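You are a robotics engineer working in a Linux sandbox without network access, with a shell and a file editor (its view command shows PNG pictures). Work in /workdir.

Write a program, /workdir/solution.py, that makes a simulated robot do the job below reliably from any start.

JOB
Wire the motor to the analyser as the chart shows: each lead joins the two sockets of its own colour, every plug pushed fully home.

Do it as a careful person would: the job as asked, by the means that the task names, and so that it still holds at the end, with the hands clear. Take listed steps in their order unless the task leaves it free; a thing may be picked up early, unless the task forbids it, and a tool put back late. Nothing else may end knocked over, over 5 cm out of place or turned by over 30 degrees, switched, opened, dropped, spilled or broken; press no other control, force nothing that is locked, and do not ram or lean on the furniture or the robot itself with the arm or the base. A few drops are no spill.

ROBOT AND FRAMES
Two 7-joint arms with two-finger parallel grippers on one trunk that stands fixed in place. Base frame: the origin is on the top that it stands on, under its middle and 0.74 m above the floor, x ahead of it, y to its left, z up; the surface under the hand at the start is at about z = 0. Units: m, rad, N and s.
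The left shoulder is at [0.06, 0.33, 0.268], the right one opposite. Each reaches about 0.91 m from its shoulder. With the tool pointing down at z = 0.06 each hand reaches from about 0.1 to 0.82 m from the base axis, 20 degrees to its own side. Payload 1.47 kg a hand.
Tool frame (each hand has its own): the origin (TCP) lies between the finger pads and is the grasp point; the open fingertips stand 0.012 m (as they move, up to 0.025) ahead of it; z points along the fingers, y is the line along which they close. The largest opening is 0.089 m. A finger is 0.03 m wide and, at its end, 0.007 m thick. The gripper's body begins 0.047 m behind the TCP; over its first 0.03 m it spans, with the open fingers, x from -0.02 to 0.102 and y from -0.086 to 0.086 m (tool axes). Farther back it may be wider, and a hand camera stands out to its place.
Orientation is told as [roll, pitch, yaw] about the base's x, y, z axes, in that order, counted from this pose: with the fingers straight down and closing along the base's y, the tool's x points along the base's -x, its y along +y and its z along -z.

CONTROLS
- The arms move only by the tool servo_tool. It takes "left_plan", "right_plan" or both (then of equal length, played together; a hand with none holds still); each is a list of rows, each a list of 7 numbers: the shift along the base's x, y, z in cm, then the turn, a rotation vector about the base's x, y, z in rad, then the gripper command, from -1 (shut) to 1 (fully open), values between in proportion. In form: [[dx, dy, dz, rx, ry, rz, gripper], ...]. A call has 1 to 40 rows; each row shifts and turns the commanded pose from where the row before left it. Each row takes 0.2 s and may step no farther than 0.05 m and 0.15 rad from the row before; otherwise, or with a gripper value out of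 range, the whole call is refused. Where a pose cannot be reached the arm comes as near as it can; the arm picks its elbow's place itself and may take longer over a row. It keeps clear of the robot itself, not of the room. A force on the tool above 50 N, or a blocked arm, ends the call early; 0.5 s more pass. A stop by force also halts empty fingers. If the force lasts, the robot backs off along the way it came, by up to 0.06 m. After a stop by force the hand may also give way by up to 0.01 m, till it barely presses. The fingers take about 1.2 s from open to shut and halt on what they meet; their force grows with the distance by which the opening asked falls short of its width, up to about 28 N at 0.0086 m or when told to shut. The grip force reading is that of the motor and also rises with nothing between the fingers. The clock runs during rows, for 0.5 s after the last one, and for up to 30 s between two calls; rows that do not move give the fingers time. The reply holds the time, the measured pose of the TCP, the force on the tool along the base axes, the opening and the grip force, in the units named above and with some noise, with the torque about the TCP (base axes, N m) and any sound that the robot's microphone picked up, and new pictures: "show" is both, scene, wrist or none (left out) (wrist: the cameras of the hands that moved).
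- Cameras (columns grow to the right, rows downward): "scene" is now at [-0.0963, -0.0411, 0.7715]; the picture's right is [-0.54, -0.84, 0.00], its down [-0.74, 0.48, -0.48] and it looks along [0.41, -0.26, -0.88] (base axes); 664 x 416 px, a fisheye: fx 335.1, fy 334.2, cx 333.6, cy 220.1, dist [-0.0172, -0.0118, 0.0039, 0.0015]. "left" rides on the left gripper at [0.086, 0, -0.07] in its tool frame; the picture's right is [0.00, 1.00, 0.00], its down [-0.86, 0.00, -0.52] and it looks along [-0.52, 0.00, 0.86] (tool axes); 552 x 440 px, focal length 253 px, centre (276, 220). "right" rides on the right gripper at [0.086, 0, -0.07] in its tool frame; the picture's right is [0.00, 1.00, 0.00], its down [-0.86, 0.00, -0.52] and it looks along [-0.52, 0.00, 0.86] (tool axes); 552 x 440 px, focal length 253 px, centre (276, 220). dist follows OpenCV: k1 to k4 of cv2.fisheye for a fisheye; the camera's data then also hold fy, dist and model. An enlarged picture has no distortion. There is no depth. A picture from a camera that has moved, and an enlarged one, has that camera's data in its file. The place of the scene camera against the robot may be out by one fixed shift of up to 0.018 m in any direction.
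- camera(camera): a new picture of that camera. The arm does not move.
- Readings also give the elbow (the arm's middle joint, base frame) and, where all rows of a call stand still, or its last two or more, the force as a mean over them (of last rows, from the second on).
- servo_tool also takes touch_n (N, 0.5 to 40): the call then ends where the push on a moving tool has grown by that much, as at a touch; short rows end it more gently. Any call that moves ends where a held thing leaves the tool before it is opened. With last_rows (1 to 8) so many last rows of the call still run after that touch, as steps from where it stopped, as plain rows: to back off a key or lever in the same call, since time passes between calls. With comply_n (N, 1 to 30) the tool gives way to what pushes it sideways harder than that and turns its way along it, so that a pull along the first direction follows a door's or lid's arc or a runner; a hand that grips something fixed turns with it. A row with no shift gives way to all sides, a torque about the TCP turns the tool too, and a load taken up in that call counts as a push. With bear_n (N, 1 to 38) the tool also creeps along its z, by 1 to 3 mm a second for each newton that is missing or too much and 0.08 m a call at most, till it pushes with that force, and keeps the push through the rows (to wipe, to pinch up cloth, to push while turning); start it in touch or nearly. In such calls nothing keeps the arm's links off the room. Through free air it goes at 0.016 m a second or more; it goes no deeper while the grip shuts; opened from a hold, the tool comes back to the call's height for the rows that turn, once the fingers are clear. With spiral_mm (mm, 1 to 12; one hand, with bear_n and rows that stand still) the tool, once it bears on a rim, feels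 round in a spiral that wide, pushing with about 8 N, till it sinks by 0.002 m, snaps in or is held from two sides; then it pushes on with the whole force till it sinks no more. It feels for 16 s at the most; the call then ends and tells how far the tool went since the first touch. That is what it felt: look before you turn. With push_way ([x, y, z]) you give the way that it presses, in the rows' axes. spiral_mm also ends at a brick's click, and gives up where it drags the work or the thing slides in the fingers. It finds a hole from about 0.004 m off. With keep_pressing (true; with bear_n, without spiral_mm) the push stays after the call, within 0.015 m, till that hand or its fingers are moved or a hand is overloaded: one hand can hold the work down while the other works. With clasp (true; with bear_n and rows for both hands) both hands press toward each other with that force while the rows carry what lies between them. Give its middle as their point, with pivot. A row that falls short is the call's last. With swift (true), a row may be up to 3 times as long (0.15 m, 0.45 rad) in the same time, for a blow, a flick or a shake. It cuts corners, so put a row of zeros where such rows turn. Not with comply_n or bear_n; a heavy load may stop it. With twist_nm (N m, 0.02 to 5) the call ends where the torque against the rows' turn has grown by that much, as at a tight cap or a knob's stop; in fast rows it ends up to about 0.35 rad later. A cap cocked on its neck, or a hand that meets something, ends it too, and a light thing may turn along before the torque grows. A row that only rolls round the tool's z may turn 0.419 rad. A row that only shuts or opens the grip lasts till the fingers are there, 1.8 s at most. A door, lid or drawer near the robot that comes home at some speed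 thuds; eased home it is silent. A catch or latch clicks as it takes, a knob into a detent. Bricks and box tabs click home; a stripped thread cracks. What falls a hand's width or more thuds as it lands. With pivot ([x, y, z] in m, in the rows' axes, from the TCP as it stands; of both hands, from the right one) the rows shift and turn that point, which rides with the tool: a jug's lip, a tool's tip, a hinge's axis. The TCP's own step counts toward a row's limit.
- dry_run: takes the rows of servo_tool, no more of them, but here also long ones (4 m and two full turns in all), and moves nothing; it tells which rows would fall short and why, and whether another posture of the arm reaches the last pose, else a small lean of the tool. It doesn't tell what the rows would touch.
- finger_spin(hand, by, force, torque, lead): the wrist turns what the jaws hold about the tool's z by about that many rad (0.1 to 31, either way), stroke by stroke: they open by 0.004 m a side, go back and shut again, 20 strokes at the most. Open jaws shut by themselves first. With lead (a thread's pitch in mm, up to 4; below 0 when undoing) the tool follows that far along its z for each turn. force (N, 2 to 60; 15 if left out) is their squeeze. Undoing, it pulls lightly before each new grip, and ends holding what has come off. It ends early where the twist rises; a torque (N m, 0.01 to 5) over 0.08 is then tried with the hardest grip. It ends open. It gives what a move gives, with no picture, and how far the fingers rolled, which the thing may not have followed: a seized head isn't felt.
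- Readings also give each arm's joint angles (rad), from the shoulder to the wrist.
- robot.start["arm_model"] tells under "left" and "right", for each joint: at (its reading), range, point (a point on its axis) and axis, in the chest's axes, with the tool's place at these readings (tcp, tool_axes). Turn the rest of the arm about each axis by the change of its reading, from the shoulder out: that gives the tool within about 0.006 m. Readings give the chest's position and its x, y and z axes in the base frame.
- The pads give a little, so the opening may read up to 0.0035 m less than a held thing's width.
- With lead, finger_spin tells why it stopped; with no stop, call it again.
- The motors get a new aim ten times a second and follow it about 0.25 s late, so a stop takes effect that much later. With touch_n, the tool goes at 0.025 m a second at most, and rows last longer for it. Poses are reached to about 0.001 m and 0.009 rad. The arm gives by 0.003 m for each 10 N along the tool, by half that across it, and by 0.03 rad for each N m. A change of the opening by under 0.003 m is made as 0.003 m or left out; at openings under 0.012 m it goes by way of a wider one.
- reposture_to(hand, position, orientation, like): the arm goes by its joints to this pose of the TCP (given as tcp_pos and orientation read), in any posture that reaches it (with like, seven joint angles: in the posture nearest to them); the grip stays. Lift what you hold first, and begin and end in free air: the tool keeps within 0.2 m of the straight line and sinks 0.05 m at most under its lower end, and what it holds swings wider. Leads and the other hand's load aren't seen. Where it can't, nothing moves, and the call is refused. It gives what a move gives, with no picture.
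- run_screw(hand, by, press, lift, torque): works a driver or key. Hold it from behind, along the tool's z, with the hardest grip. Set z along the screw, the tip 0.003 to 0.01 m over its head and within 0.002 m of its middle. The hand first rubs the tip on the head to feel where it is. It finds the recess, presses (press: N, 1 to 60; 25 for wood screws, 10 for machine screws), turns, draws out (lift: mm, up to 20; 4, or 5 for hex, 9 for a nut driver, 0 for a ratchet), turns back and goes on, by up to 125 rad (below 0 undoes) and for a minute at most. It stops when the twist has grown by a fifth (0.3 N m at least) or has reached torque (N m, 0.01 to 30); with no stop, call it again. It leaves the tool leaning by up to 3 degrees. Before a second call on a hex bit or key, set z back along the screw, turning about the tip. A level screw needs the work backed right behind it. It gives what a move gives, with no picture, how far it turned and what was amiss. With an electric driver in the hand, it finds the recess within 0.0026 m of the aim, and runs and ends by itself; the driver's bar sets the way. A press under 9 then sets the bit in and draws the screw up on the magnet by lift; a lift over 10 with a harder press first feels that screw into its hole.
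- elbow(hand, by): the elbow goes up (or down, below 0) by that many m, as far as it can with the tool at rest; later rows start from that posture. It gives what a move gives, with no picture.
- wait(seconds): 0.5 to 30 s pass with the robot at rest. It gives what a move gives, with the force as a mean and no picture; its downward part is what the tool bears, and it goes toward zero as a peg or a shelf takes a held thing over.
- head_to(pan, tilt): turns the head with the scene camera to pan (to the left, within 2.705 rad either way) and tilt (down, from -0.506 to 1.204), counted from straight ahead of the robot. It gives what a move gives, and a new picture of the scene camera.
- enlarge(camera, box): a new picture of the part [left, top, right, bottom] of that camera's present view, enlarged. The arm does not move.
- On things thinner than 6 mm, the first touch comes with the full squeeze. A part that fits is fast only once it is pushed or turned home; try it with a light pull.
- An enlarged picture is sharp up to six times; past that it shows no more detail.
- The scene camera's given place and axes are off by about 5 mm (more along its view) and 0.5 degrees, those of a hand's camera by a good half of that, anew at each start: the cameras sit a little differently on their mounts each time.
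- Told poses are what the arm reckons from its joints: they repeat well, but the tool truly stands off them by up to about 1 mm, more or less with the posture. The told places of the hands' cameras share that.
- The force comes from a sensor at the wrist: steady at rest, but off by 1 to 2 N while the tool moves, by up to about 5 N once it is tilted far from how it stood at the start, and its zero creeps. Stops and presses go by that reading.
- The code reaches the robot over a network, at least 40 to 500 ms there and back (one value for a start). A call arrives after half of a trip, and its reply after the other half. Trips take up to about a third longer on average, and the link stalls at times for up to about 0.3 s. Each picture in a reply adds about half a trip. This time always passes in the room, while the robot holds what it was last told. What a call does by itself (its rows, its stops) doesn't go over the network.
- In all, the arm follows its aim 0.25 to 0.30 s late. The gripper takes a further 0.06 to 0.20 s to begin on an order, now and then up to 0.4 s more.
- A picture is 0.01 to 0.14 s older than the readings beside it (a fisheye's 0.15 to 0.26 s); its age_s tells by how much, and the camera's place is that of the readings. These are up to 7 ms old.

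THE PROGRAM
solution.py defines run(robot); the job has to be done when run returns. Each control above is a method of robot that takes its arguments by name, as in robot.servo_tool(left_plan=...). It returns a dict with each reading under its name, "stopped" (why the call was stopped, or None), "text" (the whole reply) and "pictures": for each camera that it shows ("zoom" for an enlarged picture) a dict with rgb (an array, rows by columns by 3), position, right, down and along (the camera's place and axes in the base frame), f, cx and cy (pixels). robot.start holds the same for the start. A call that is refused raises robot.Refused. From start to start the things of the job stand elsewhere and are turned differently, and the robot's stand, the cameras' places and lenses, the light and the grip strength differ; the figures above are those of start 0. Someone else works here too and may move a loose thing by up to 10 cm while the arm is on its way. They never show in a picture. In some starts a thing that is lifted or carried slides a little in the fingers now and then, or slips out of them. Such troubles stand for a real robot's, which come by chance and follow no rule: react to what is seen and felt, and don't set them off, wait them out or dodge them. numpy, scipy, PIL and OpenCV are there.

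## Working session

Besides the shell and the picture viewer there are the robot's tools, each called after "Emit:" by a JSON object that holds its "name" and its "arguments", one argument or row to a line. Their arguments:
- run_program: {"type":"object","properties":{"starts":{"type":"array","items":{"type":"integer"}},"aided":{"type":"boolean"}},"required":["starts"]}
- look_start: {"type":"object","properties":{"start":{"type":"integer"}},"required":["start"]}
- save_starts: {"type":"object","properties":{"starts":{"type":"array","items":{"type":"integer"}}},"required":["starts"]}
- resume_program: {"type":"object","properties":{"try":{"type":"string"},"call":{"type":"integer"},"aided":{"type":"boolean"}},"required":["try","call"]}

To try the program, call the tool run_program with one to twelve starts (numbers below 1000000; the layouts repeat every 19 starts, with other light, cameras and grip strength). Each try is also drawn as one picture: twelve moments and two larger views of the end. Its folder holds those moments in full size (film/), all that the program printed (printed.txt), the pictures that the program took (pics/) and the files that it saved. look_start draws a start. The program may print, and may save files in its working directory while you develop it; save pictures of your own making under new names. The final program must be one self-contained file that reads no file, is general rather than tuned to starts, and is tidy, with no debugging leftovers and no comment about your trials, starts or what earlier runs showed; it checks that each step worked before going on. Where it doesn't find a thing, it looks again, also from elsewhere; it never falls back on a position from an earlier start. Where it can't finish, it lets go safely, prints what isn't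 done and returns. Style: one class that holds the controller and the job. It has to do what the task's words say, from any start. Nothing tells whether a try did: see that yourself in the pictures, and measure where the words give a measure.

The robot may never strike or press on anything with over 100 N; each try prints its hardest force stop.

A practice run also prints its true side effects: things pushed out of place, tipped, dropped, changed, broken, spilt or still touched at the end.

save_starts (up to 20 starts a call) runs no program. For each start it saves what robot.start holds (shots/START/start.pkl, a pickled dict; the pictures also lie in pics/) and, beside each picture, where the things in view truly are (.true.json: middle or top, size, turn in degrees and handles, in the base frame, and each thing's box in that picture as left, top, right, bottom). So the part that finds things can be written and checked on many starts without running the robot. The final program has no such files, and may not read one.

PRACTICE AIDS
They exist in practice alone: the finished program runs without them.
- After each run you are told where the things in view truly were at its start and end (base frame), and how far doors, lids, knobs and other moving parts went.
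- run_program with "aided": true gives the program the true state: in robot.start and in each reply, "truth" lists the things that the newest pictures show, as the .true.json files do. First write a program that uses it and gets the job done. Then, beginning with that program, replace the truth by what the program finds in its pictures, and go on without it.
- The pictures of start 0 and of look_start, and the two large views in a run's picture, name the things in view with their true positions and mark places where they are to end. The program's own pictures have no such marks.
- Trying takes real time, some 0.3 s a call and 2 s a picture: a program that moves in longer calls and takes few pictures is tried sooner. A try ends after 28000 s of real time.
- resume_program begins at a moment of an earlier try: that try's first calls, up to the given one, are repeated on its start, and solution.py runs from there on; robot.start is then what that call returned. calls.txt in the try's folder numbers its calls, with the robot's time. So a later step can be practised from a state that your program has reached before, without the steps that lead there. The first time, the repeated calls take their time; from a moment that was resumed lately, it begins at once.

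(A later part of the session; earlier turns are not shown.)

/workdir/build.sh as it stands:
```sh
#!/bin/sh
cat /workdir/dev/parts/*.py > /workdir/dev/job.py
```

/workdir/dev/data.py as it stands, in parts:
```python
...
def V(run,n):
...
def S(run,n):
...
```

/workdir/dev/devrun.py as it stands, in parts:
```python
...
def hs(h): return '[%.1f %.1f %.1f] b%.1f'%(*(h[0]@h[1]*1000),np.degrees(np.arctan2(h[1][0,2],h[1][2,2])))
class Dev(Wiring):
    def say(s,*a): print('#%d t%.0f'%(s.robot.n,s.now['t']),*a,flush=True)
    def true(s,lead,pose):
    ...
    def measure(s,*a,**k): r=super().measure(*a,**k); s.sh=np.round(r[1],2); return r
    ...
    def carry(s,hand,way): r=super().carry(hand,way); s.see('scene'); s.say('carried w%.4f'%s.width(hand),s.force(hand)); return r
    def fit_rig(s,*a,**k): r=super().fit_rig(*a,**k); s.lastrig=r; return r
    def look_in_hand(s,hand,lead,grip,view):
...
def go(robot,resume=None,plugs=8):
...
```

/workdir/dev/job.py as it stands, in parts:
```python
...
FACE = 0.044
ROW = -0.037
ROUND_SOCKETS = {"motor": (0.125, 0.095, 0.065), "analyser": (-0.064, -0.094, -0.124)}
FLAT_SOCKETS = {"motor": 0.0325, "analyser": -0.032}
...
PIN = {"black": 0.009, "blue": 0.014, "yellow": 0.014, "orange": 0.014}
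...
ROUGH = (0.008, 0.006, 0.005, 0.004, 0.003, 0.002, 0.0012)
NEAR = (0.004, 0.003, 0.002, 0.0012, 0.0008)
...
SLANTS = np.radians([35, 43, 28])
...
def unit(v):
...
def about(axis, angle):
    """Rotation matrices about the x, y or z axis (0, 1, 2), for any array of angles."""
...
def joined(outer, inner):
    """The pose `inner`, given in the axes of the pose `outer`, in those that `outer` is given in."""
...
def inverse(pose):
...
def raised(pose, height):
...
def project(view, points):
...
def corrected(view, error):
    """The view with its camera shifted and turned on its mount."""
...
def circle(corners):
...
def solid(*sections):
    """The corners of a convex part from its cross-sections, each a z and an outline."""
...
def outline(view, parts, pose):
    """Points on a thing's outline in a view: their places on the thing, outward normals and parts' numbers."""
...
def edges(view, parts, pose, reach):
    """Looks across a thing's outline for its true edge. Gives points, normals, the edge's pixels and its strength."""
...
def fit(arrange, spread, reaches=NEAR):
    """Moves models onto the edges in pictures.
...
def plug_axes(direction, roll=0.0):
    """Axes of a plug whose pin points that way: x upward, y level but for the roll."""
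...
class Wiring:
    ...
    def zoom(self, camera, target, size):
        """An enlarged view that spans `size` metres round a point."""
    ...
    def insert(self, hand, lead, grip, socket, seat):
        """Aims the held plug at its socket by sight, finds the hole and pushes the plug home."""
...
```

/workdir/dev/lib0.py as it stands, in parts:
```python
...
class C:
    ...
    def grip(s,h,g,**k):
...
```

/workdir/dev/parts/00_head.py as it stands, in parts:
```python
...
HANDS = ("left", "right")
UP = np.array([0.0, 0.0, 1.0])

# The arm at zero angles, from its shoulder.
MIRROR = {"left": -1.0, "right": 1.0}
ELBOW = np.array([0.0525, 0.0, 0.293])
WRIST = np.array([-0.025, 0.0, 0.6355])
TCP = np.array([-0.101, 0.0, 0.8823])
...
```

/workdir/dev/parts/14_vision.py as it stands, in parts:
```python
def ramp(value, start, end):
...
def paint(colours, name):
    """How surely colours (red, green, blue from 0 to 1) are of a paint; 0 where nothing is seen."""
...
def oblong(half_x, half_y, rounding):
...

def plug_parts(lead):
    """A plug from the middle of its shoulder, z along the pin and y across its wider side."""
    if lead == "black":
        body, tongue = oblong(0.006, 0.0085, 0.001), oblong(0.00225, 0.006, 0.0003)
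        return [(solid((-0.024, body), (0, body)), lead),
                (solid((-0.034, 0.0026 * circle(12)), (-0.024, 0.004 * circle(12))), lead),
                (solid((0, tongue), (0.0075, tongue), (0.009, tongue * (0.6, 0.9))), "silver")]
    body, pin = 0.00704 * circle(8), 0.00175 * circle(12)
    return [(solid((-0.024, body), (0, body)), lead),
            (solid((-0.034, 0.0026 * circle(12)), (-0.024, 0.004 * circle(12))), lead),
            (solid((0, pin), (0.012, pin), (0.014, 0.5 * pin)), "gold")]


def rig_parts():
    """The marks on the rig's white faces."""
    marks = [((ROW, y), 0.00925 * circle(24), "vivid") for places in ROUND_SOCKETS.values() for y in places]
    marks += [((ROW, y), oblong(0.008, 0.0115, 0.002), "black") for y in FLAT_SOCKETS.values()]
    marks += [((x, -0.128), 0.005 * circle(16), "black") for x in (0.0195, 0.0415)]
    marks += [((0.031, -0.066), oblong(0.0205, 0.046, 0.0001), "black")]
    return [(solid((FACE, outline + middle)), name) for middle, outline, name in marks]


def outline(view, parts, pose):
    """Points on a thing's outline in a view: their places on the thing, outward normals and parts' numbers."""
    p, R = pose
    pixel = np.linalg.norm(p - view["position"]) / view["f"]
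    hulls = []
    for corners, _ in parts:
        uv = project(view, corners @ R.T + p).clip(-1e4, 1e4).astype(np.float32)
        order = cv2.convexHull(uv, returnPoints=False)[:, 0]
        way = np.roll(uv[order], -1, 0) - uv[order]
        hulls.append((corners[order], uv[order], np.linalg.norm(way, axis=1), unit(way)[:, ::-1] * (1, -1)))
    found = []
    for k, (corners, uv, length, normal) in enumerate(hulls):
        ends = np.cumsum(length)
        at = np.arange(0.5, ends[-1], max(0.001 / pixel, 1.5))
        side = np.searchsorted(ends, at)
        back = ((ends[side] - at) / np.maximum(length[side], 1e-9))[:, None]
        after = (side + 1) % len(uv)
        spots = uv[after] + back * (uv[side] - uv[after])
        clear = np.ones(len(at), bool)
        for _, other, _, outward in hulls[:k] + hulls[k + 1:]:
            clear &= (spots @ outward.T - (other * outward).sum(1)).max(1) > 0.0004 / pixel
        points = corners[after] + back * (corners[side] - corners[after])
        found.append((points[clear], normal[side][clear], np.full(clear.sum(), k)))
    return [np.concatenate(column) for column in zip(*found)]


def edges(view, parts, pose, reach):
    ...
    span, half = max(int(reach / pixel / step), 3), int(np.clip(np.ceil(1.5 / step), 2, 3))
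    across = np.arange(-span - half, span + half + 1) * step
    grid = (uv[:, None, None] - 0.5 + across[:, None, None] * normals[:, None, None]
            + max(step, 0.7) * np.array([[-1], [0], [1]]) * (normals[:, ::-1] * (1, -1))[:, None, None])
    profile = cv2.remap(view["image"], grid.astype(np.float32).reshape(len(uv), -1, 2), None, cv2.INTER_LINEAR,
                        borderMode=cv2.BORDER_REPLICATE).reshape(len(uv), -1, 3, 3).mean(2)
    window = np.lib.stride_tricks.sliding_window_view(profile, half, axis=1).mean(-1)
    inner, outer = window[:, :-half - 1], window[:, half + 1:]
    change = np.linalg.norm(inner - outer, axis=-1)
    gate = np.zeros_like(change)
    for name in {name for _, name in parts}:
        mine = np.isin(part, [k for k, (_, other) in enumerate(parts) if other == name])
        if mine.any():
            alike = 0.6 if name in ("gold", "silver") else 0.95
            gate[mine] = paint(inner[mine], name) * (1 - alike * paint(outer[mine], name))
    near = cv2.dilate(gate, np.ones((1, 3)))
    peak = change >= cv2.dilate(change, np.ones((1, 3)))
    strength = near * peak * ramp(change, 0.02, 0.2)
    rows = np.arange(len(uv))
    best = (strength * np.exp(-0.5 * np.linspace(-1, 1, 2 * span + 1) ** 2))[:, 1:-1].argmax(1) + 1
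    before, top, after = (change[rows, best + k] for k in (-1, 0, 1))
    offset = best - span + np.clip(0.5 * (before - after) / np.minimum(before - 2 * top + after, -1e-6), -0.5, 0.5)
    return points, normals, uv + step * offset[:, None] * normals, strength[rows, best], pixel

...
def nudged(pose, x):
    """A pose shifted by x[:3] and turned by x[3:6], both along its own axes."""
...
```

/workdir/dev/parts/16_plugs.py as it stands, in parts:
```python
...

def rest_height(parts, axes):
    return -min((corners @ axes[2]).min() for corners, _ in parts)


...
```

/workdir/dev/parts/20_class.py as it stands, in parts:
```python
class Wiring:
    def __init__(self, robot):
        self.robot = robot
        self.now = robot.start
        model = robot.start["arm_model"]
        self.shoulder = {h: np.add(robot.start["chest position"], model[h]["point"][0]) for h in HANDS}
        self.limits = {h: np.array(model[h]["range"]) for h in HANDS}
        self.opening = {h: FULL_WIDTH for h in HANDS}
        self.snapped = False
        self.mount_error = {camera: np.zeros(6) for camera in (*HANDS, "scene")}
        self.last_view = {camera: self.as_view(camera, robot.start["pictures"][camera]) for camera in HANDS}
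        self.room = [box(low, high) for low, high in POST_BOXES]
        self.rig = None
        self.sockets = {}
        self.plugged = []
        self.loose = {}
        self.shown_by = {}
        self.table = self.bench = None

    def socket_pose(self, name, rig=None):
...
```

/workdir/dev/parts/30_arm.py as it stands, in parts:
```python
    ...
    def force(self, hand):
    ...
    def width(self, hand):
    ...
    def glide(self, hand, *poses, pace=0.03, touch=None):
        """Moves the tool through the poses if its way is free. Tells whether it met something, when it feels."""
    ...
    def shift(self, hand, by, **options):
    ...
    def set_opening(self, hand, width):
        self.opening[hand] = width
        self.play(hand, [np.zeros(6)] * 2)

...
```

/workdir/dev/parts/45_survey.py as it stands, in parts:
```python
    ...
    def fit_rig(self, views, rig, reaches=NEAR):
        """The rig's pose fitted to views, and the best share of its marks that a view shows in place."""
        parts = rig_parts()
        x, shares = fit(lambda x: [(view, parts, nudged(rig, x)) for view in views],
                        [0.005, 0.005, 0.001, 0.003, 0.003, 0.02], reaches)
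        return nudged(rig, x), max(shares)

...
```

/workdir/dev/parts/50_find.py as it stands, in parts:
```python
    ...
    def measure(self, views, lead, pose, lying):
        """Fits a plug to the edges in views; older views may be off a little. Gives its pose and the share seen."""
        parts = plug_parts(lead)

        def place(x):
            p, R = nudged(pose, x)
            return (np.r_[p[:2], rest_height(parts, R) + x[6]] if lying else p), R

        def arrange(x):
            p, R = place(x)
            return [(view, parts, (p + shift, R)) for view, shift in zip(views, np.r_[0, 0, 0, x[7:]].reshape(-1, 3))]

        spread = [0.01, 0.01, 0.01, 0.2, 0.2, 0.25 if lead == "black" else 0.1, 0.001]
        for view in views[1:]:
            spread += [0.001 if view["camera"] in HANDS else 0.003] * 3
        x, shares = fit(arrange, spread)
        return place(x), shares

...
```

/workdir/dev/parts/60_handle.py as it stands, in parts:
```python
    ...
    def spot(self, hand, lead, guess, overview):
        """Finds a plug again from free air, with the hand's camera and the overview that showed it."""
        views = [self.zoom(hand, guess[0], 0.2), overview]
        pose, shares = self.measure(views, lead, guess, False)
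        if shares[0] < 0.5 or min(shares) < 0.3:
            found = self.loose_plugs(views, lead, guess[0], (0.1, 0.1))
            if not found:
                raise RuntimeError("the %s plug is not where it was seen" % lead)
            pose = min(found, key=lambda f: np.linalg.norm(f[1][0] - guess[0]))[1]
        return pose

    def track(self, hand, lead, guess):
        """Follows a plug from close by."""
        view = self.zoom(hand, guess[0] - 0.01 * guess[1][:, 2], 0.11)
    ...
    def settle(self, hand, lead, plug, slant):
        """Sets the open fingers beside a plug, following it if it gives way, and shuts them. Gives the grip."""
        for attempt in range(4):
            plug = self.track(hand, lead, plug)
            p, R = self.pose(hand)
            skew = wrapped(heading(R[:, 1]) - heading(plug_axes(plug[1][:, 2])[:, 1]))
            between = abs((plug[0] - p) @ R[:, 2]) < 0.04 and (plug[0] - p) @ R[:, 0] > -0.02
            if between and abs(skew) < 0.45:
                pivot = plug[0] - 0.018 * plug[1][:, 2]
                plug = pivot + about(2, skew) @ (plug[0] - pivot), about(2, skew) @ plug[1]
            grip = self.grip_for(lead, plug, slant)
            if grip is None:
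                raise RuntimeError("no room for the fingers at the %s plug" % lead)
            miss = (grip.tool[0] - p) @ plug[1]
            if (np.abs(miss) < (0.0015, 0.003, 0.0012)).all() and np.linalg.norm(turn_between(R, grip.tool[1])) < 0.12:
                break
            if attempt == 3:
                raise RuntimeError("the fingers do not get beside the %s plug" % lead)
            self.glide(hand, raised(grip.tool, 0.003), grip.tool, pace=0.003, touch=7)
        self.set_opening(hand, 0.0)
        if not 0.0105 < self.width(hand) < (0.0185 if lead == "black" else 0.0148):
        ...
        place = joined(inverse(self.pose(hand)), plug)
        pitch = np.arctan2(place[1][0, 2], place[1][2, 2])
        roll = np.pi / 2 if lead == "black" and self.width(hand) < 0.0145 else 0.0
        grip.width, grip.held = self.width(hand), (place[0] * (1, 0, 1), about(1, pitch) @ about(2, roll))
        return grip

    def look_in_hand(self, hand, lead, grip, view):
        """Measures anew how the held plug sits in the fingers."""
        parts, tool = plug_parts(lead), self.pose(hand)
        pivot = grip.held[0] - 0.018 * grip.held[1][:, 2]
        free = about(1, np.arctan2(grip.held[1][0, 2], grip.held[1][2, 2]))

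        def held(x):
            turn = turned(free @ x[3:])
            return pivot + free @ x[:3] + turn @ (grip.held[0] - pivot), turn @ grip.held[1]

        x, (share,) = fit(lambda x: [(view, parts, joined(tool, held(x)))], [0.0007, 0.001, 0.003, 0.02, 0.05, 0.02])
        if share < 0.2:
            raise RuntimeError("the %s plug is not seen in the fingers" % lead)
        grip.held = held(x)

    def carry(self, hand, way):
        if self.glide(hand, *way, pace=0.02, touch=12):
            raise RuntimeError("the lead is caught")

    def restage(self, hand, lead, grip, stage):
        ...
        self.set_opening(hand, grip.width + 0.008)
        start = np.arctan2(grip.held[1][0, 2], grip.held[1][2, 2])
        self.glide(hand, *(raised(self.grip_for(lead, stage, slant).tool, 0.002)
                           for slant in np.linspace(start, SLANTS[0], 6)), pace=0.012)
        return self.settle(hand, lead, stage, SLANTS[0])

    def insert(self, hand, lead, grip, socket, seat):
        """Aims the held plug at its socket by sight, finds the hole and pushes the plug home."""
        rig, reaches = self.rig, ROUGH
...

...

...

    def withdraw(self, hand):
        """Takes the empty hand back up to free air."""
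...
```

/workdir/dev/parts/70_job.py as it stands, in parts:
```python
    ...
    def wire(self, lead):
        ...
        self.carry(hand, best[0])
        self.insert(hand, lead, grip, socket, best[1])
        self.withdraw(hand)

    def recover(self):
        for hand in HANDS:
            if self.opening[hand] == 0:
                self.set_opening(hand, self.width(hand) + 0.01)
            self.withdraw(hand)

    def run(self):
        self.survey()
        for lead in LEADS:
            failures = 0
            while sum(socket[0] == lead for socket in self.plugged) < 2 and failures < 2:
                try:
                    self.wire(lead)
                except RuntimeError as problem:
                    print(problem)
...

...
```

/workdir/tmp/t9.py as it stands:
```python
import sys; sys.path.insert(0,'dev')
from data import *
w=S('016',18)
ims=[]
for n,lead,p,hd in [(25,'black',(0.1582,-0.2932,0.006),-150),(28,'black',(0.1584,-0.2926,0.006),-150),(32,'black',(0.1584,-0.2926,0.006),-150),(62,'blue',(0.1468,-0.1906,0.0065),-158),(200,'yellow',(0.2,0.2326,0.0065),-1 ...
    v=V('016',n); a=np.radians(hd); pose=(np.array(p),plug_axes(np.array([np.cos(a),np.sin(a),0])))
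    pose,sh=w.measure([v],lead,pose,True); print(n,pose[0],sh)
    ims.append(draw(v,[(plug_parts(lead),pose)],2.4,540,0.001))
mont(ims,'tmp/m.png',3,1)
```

View /workdir/tmp/m.png

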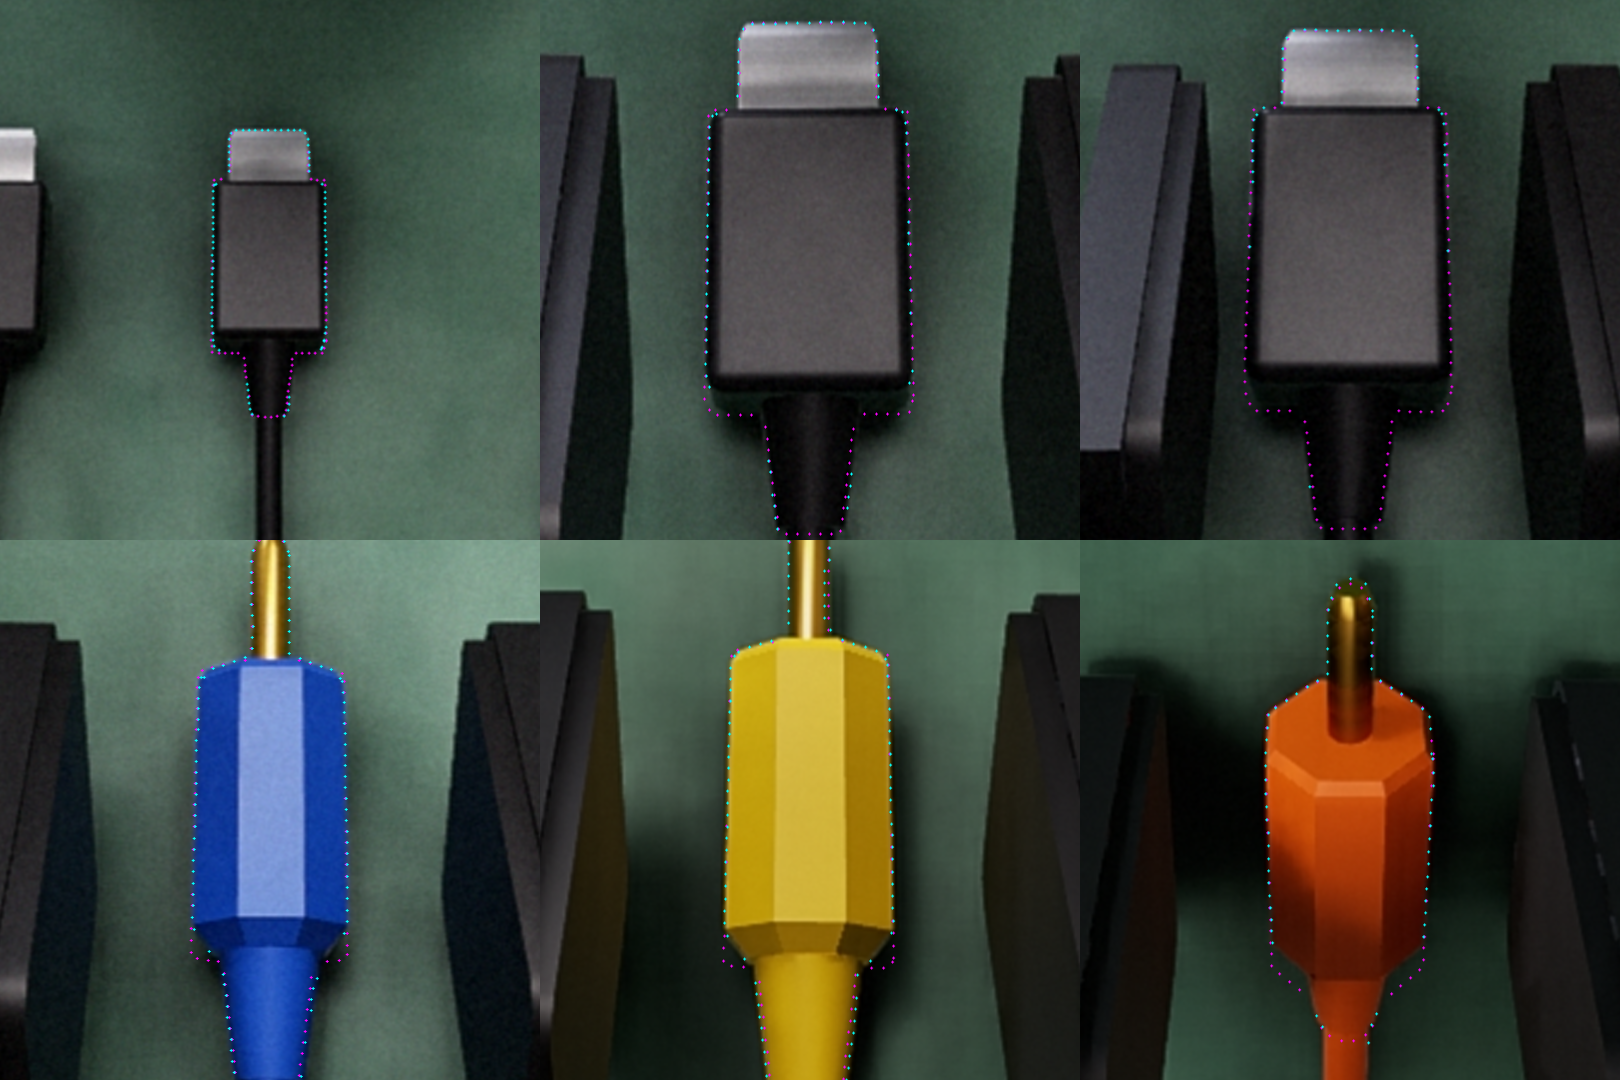

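```bash
cd /workdir; cat > tmp/t10.py <<'E'
import sys; sys.path.insert(0,'dev')
from data import *
from scipy.optimize import least_squares
w=S('016',18)
BA={'left':np.array([0.0032,-0.0031,0.0005,0.0003,-0.0023,-0.0049]),'right':np.array([0.0055,-0.0014,-0.008,-0.005,-0.0108,0.0028])}
def VB(n):
    v=V('016',n); e=w.mount_error[v['camera']]; return corrected(v,BA[v['camera']]-e)
def phase(s,lead):
    r,L,fb,fr,cl,cr,b0,b1,bl,pr,pl,tl,tr=s*1e-3
    c8=circle(8)/np.cos(np.pi/8); c=circle(16)
    return [(solid((-L,cr*c8),(-L+cl,r*c8),(-fb,r*c8),(0,fr*c8)),lead),(solid((-L-bl,b1*c),(-L,b0*c)),lead),(solid((0,pr*c),(pl-tl,pr*c),(pl,tr*c)),'gold')]
s=np.array([6.5,24,0.7,6.0,2,4.7,4,2.6,10,1.75,14,2,0.9])
items=[(57,'blue',(0.1468,-0.1906),-158),(60,'blue',(0.1468,-0.1906),-158),(62,'blue',(0.1468,-0.1906),-158),(198,'yellow',(0.2,0.2326),-156),(200,'yellow',(0.2,0.2326),-156),(119,'orange',(0.2243,0.1252),-171),(121,'orange',(0.2243,0.1252),-171),(116,'orange',(0.2243,0.1252),-171),(226,'yellow',(0.19,0.248),135),(228,'yellow',(0.19,0.248),135)]
vs=[VB(i[0]) for i in items]; X=np.zeros((len(items),4))
def pose(i,x): a=np.radians(items[i][3])+x[3]; return np.r_[items[i][2],0.0065]+x[:3],plug_axes(np.array([np.cos(a),np.sin(a),0]))
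for i in range(len(items)):
    x,sh=fit(lambda x:[(vs[i],phase(s,items[i][1]),pose(i,x))],[.005,.005,1e-5,.05]); X[i]=x
from scipy.spatial import ConvexHull
def dist(view,parts,P,found,k):
    out=np.zeros(len(found))
    for j,(c,_) in enumerate(parts):
        eq=ConvexHull(project(view,c@P[1].T+P[0])).equations; m=k==j
        out[m]=(found[m]@eq[:,:2].T+eq[:,2]).max(1)
    return out
for it in range(4):
    M=[]
    for i,v in enumerate(vs):
        parts=phase(s,items[i][1]); P=pose(i,X[i]); pts,n,k=outline(v,parts,P); p2,_,f,st,px=edges(v,parts,P,0.001)
        assert len(p2)==len(pts); M.append((f[st>0.4],k[st>0.4],px))
    s0=s.copy()
    def res(z):
        ss=z[:13]; XX=z[13:].reshape(-1,4)*1e-3
        return np.r_[np.concatenate([dist(v,phase(ss,'blue'),pose(i,XX[i]),M[i][0],M[i][1])*M[i][2]*1e3 for i,v in enumerate(vs)])/0.1,(ss-s0)/0.7,XX[:,2]*1e3/0.3]
    r=least_squares(res,np.r_[s,X.ravel()*1e3],loss='soft_l1',max_nfev=12); s=r.x[:13]; X=r.x[13:].reshape(-1,4)*1e-3
    print(s.round(2),(X[:,2]*1e3).round(1))
E
time python3 tmp/t10.py
```

```text
[ 6.5  24.21  1.25  5.8   2.07  4.83  4.35  2.86 10.19  1.79 13.68  1.94  1.25] [-1.9 -0.2  0.3  0.4  0.4 -0.1  0.  -0.3  0.8  1. ]
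[ 6.5  24.2   1.31  5.87  2.13  4.78  4.35  2.86 10.14  1.79 13.72  1.85  1.23] [-1.4 -0.1  0.2  0.3  0.4 -0.1 -0.  -0.4  0.8  1.1]
[ 6.51 24.22  1.28  5.87  2.18  4.8   4.34  2.85 10.11  1.79 13.69  1.95  1.26] [-2.1 -0.1  0.3  0.3  0.4 -0.  -0.  -0.4  0.9  1.1]
[ 6.5  24.27  1.33  5.85  2.21  4.76  4.34  2.85 10.12  1.79 13.71  1.87  1.23] [-1.4 -0.1  0.2  0.3  0.3 -0.1 -0.  -0.3  0.8  1.1]
real	0m7.507s
user	0m10.385s
sys	0m0.132s
```

```bash
cd /workdir; python3 - <<'E'
import re
def sub(f,a,b,cnt=1):
    p='dev/parts/'+f; s=open(p).read(); assert a in s,(f,a); open(p,'w').write(s.replace(a,b,cnt))
def between(f,a,b,new):
    p='dev/parts/'+f; s=open(p).read(); i=s.index(a); j=s.index(b,i) if b else len(s); open(p,'w').write(s[:i]+new+s[j:])
between('14_vision.py','def plug_parts','def outline','''def plug_parts(lead):
    """A plug's body, boot and pin from the middle of its shoulder, z along the pin and y across its wider side."""
    boot = solid((-0.0342, 0.00285 * circle(12)), (-0.024, 0.0043 * circle(12))), lead
    if lead == "black":
        body, end, tongue = oblong(0.006, 0.0085, 0.0012), oblong(0.0051, 0.0076, 0.0006), oblong(0.00225, 0.006, 0.0003)
        return [(solid((-0.024, end), (-0.023, body), (-0.001, body), (0, end)), lead), boot,
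                (solid((0, tongue), (0.0075, tongue), (0.009, tongue * (0.6, 0.9))), "silver")]
    body, pin = 0.00704 * circle(8), 0.0018 * circle(12)
    return [(solid((-0.0242, 0.74 * body), (-0.022, body), (-0.0012, body), (0, 0.9 * body)), lead), boot,
            (solid((0, pin), (0.0118, pin), (0.0137, 0.68 * pin)), "gold")]


def socket_mark(y, colour):
    edge = oblong(0.008, 0.0115, 0.002) if colour == "black" else 0.00925 * circle(24)
    return solid((FACE, edge + (ROW, y))), colour


def rig_parts():
    """The marks on the rig's white faces: sockets, keys and display."""
    sockets = [socket_mark(y, "vivid") for places in ROUND_SOCKETS.values() for y in places]
    sockets += [socket_mark(y, "black") for y in FLAT_SOCKETS.values()]
    marks = [0.005 * circle(16) + (x, -0.128) for x in (0.0195, 0.0415)] + [oblong(0.0205, 0.046, 0.0001) + (0.031, -0.066)]
    return sockets + [(solid((FACE, mark)), "black") for mark in marks]


''')
sub('14_vision.py','''            gate[mine] = paint(inner[mine], name) * (1 - alike * paint(outer[mine], name))
''','''            differs = 1 - alike * paint(outer[mine], name)
            if name == "black":
                differs = np.maximum(differs, ramp(outer[mine].sum(-1) / (inner[mine].sum(-1) + 0.03), 1.2, 1.8))
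            gate[mine] = paint(inner[mine], name) * differs
''')
sub('14_vision.py','''    change = np.linalg.norm(inner - outer, axis=-1)
''','''    change = np.linalg.norm(inner - outer, axis=-1) / np.clip((inner + outer).mean(-1) + 0.2, 0, 1)
''')
sub('50_find.py','''0.25 if lead == "black" else 0.1, 0.001]''','''0.25 if lead == "black" else 0.1, 0.0003]''')
sub('45_survey.py','''                        [0.005, 0.005, 0.001, 0.003, 0.003, 0.02], reaches)''','''                        [0.005, 0.005, 0.001, 0.002, 0.002, 0.02], reaches)''')
between('60_handle.py','    def look_in_hand','    def carry','''    def look_in_hand(self, hand, lead, grip, view):
        """Measures anew how far the held plug has slid and swung between the pads."""
        parts, tool = plug_parts(lead), self.pose(hand)
        pivot = grip.held[0] - 0.018 * grip.held[1][:, 2]
        free = about(1, pitch_of(grip.held[1]))

        def held(x):
            turn = about(1, x[3])
            return pivot + free @ x[:3] + turn @ (grip.held[0] - pivot), turn @ grip.held[1]

        x, shares = fit(lambda x: [(view, some, joined(tool, held(x))) for some in (parts, parts[2:])],
                        [0.0005, 0.0015, 0.003, 0.03])
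        if max(shares) < 0.2:
            raise RuntimeError("the %s plug is not seen in the fingers" % lead)
        grip.held = held(x)

''')
sub('60_handle.py','''        pitch = np.arctan2(place[1][0, 2], place[1][2, 2])
''','')
sub('60_handle.py','about(1, pitch) @','about(1, pitch_of(place[1])) @')
sub('60_handle.py','''        start = np.arctan2(grip.held[1][0, 2], grip.held[1][2, 2])
''','')
sub('60_handle.py','np.linspace(start, SLANTS[0], 6)','np.linspace(pitch_of(grip.held[1]), SLANTS[0], 6)')
sub('16_plugs.py','def rest_height','''def pitch_of(axes):
    """The angle between the fingers and the pin of a plug whose axes are given in the tool's."""
    return np.arctan2(axes[0, 2], axes[2, 2])


def rest_height''')
between('60_handle.py','    def insert','    def withdraw','''    def look_at_socket(self, hand, grip, socket, rig, reaches=NEAR):
        """Sees the held plug and its socket in one picture. Gives the rig's pose and the line of sight."""
        view = self.zoom(hand, self.socket_pose(socket, rig)[0] + 0.02 * UP, 0.12)
        self.look_in_hand(hand, socket[0], grip, view)
        marks = rig_parts(), [socket_mark(self.sockets[socket], socket[0])]

        def moved(x):
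            return nudged(rig, np.r_[x[:3], 0, 0, x[3]])

        x, (_, share) = fit(lambda x: [(view, some, moved(x)) for some in marks], [0.005, 0.005, 0.002, 0.02], reaches)
        if share < 0.2:
            raise RuntimeError("the %s socket of the %s is not seen" % socket)
        return moved(x), self.socket_pose(socket, moved(x))[0] - view["position"]

    def enter(self, hand, grip, socket, seat):
        """Feels for the height of the face, aims the pin by sight and sets it into its hole."""
        pin, rig = PIN[socket[0]], self.rig
        place = joined(inverse(rig), seat)

        def tool_at(gap, across=0.0):
            return joined(joined(rig, (place[0] + (across, 0, pin + gap), place[1])), inverse(grip.held))

        def tip(tool):
            return joined(tool, grip.held)[0] + pin * joined(tool, grip.held)[1][:, 2]

        if self.glide(hand, tool_at(0.016), pace=0.005, touch=8):
            raise RuntimeError("something lies over the %s socket of the %s" % socket)
        rig, sight = self.look_at_socket(hand, grip, socket, rig, ROUGH)
        self.glide(hand, tool_at(0.012, -0.01), pace=0.003)
        if not self.glide(hand, tool_at(0.005, -0.01), tool_at(-0.007, -0.01), pace=0.0007, touch=4):
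            raise RuntimeError("the pin does not meet the rig")
        touching = self.pose(hand)
        rig = rig[0] + sight * (tip(touching)[2] - FACE - rig[0][2]) / sight[2], rig[1]
        for across in (0, 0.0015, -0.0015, 0.003, -0.003):
            self.shift(hand, 0.006 * UP, pace=0.003)
            for _ in range(3):
                self.glide(hand, tool_at(0.008, across), tool_at(0.003, across), pace=0.002)
                rig, sight = self.look_at_socket(hand, grip, socket, rig)
                rig = rig[0] + sight * (tip(touching)[2] - FACE - rig[0][2]) / sight[2], rig[1]
                if np.linalg.norm((tip(self.pose(hand)) - tip(tool_at(0, across)))[:2]) < 0.0004:
                    break
            idle = self.force(hand)
            self.shift(hand, -(pin + 0.003) * UP, pace=0.0007, touch=7)
            self.press(hand, idle, 10)
            if (tip(touching) - tip(self.pose(hand)))[2] > 0.45 * pin:
                return idle
        raise RuntimeError("the %s plug does not find its socket" % socket[0])

    def press(self, hand, idle, most):
        """Pushes down, giving way sideways, till a plug snaps in or the push reaches `most`; then eases off."""
        self.snapped = False
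        for _ in range(20):
            load = self.force(hand) - idle
            if self.snapped or load[2] > most:
                break
            self.play(hand, [np.r_[np.clip(load[:2] / SIDE_STIFFNESS, -0.0005, 0.0005), -0.0012, 0, 0, 0], STILL, STILL])
        self.play(hand, [np.r_[0, 0, max(self.force(hand)[2] - idle[2], 0) / STIFFNESS, 0, 0, 0], STILL, STILL])
        return self.snapped

    def push_home(self, hand, grip, socket, seat, idle):
        """Lets the entered plug right itself, grips it farther from the face and pushes till it snaps in."""
        for deeper, higher in ((0.009, 0.005), (0.004, 0.004), (0, 0.002)):
            self.set_opening(hand, grip.width + 0.006)
            self.shift(hand, higher * UP - deeper * unit(self.pose(hand)[1][:, 0] * (1, 1, 0)), pace=0.004)
            self.set_opening(hand, 0.0)
            if abs(self.width(hand) - grip.width) > 0.002:
                break
            if self.press(hand, idle, 30):
                self.set_opening(hand, grip.width + 0.006)
                return
        self.set_opening(hand, grip.width + 0.006)
        raise RuntimeError("the %s plug does not go home" % socket[0])

''')
sub('70_job.py','''        self.insert(hand, lead, grip, socket, best[1])
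''','''        idle = self.enter(hand, grip, socket, best[1])
        self.trail = None
        self.push_home(hand, grip, socket, best[1], idle)
        self.plugged.append(socket)
''')
sub('60_handle.py','''        if self.glide(hand, *way, pace=0.02, touch=12):
''','''        self.trail = [self.pose(hand), *way]
        if self.glide(hand, *way, pace=0.02, touch=12):
''')
between('70_job.py','    def recover','    def run(','''    def recover(self):
        """Lays a held plug back where it was taken, and takes the hands up."""
        for hand in HANDS:
            if self.opening[hand] == 0:
                if self.trail and self.width(hand) > 0.01:
                    passed = np.argmin([np.linalg.norm(p - self.pose(hand)[0]) for p, _ in self.trail])
                    back = [*self.trail[passed:0:-1], raised(self.trail[0], 0.01)]
                    if not self.glide(hand, *back, pace=0.02, touch=12):
                        self.glide(hand, self.trail[0], pace=0.002, touch=4)
                self.set_opening(hand, self.width(hand) + 0.01)
            self.withdraw(hand)
        self.trail = None

''')
sub('20_class.py','        self.snapped = False\n','        self.snapped = False\n        self.trail = None\n')
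sub('00_head.py','UP = np.array([0.0, 0.0, 1.0])\n','''UP = np.array([0.0, 0.0, 1.0])
STILL = np.zeros(6)

# How hard the arm holds the tool against a push from below and from the side (N/m).
STIFFNESS, SIDE_STIFFNESS = 2700, 8000
''')
sub('30_arm.py','[np.zeros(6)] * 2','[STILL] * 2')
sub('60_handle.py','''            pose = min(found, key=lambda f: np.linalg.norm(f[1][0] - guess[0]))[1]
        return pose
''','''            pose = min(found, key=lambda f: np.linalg.norm(f[1][0] - guess[0]))[1]
        if pose[0][2] - rest_height(plug_parts(lead), pose[1]) < 0.005:
            pose = self.measure(views, lead, pose, True)[0]
        return pose
''')
# dev logging
s=open('dev/devrun.py').read()
i=s.index('    def fit_rig(s'); j=s.index('LIMIT=[')
s=s[:i]+'''    def look_at_socket(s,hand,grip,socket,rig,*a):
        r=super().look_at_socket(hand,grip,socket,rig,*a); P=joined(s.pose(hand),grip.held); tip=P[0]+PIN[socket[0]]*P[1][:,2]
        s.say('look',hs(grip.held),s.true(socket[0],P)[1:],'rig',((r[0][0]-s.rig[0])*1000).round(1),'tip',((tip-s.socket_pose(socket,r[0])[0])@r[0][1]*1000).round(1),np.round(SH[-2]+SH[-1],2)); return r
    def press(s,hand,idle,most):
        s.plog=[]; r=super().press(hand,idle,most); z0=s.plog[0][0]
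        s.say('  press',most,r,'z0 %.1f'%z0,' '.join('%.1f:%.0f,%.0f,%.0f'%(z-z0,*(f-idle)) for z,f in s.plog)); s.plog=None; return r
    plog=None
    def play(s,hand,rows,**o):
        r=super().play(hand,rows,**o)
        if s.plog is not None: s.plog.append((s.pose(hand)[0][2]*1000,s.force(hand)))
        if r and o.get('touch_n',0) in(4,7,8,12): s.say('  touch',o['touch_n'],s.pose(hand)[0],s.force(hand))
        return r
    def push_home(s,hand,grip,socket,seat,idle):
        s.look_at_socket(hand,SimpleNamespace(held=grip.held),socket,s.rig) if 0 else s.zoom(hand,seat[0]+0.02*UP,0.12)
        s.say('entered',s.true(socket[0],seat)); r=super().push_home(hand,grip,socket,seat,idle); s.zoom(hand,seat[0]+0.02*UP,0.12); s.say('IN',socket,s.true(socket[0],seat)); return r
SH=[]
_fit=job.fit
def fit2(*a,**k): r=_fit(*a,**k); SH.append([float(x) for x in r[1]]); del SH[:-3]; return r
job.fit=fit2
'''+s[j:]
open('dev/devrun.py','w').write(s)
E
./build.sh; python3 tmp/t9.py; cat > solution.py <<'E'
import sys; sys.path.insert(0,'/workdir/dev')
import devrun
def run(robot): devrun.go(robot)
E
```

```text
25 [ 0.1582 -0.2931  0.006 ] [np.float64(0.823773567018602)]
28 [ 0.1578 -0.293   0.0066] [np.float64(0.7946661849642376)]
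32 [ 0.1575 -0.2929  0.0062] [np.float64(0.7944200265803025)]
62 [ 0.1464 -0.1908  0.0069] [np.float64(0.8995128666893499)]
200 [0.1996 0.2325 0.0066] [np.float64(0.8679090550818023)]
121 [0.2236 0.1251 0.0065] [np.float64(0.8858213330573291)]
```

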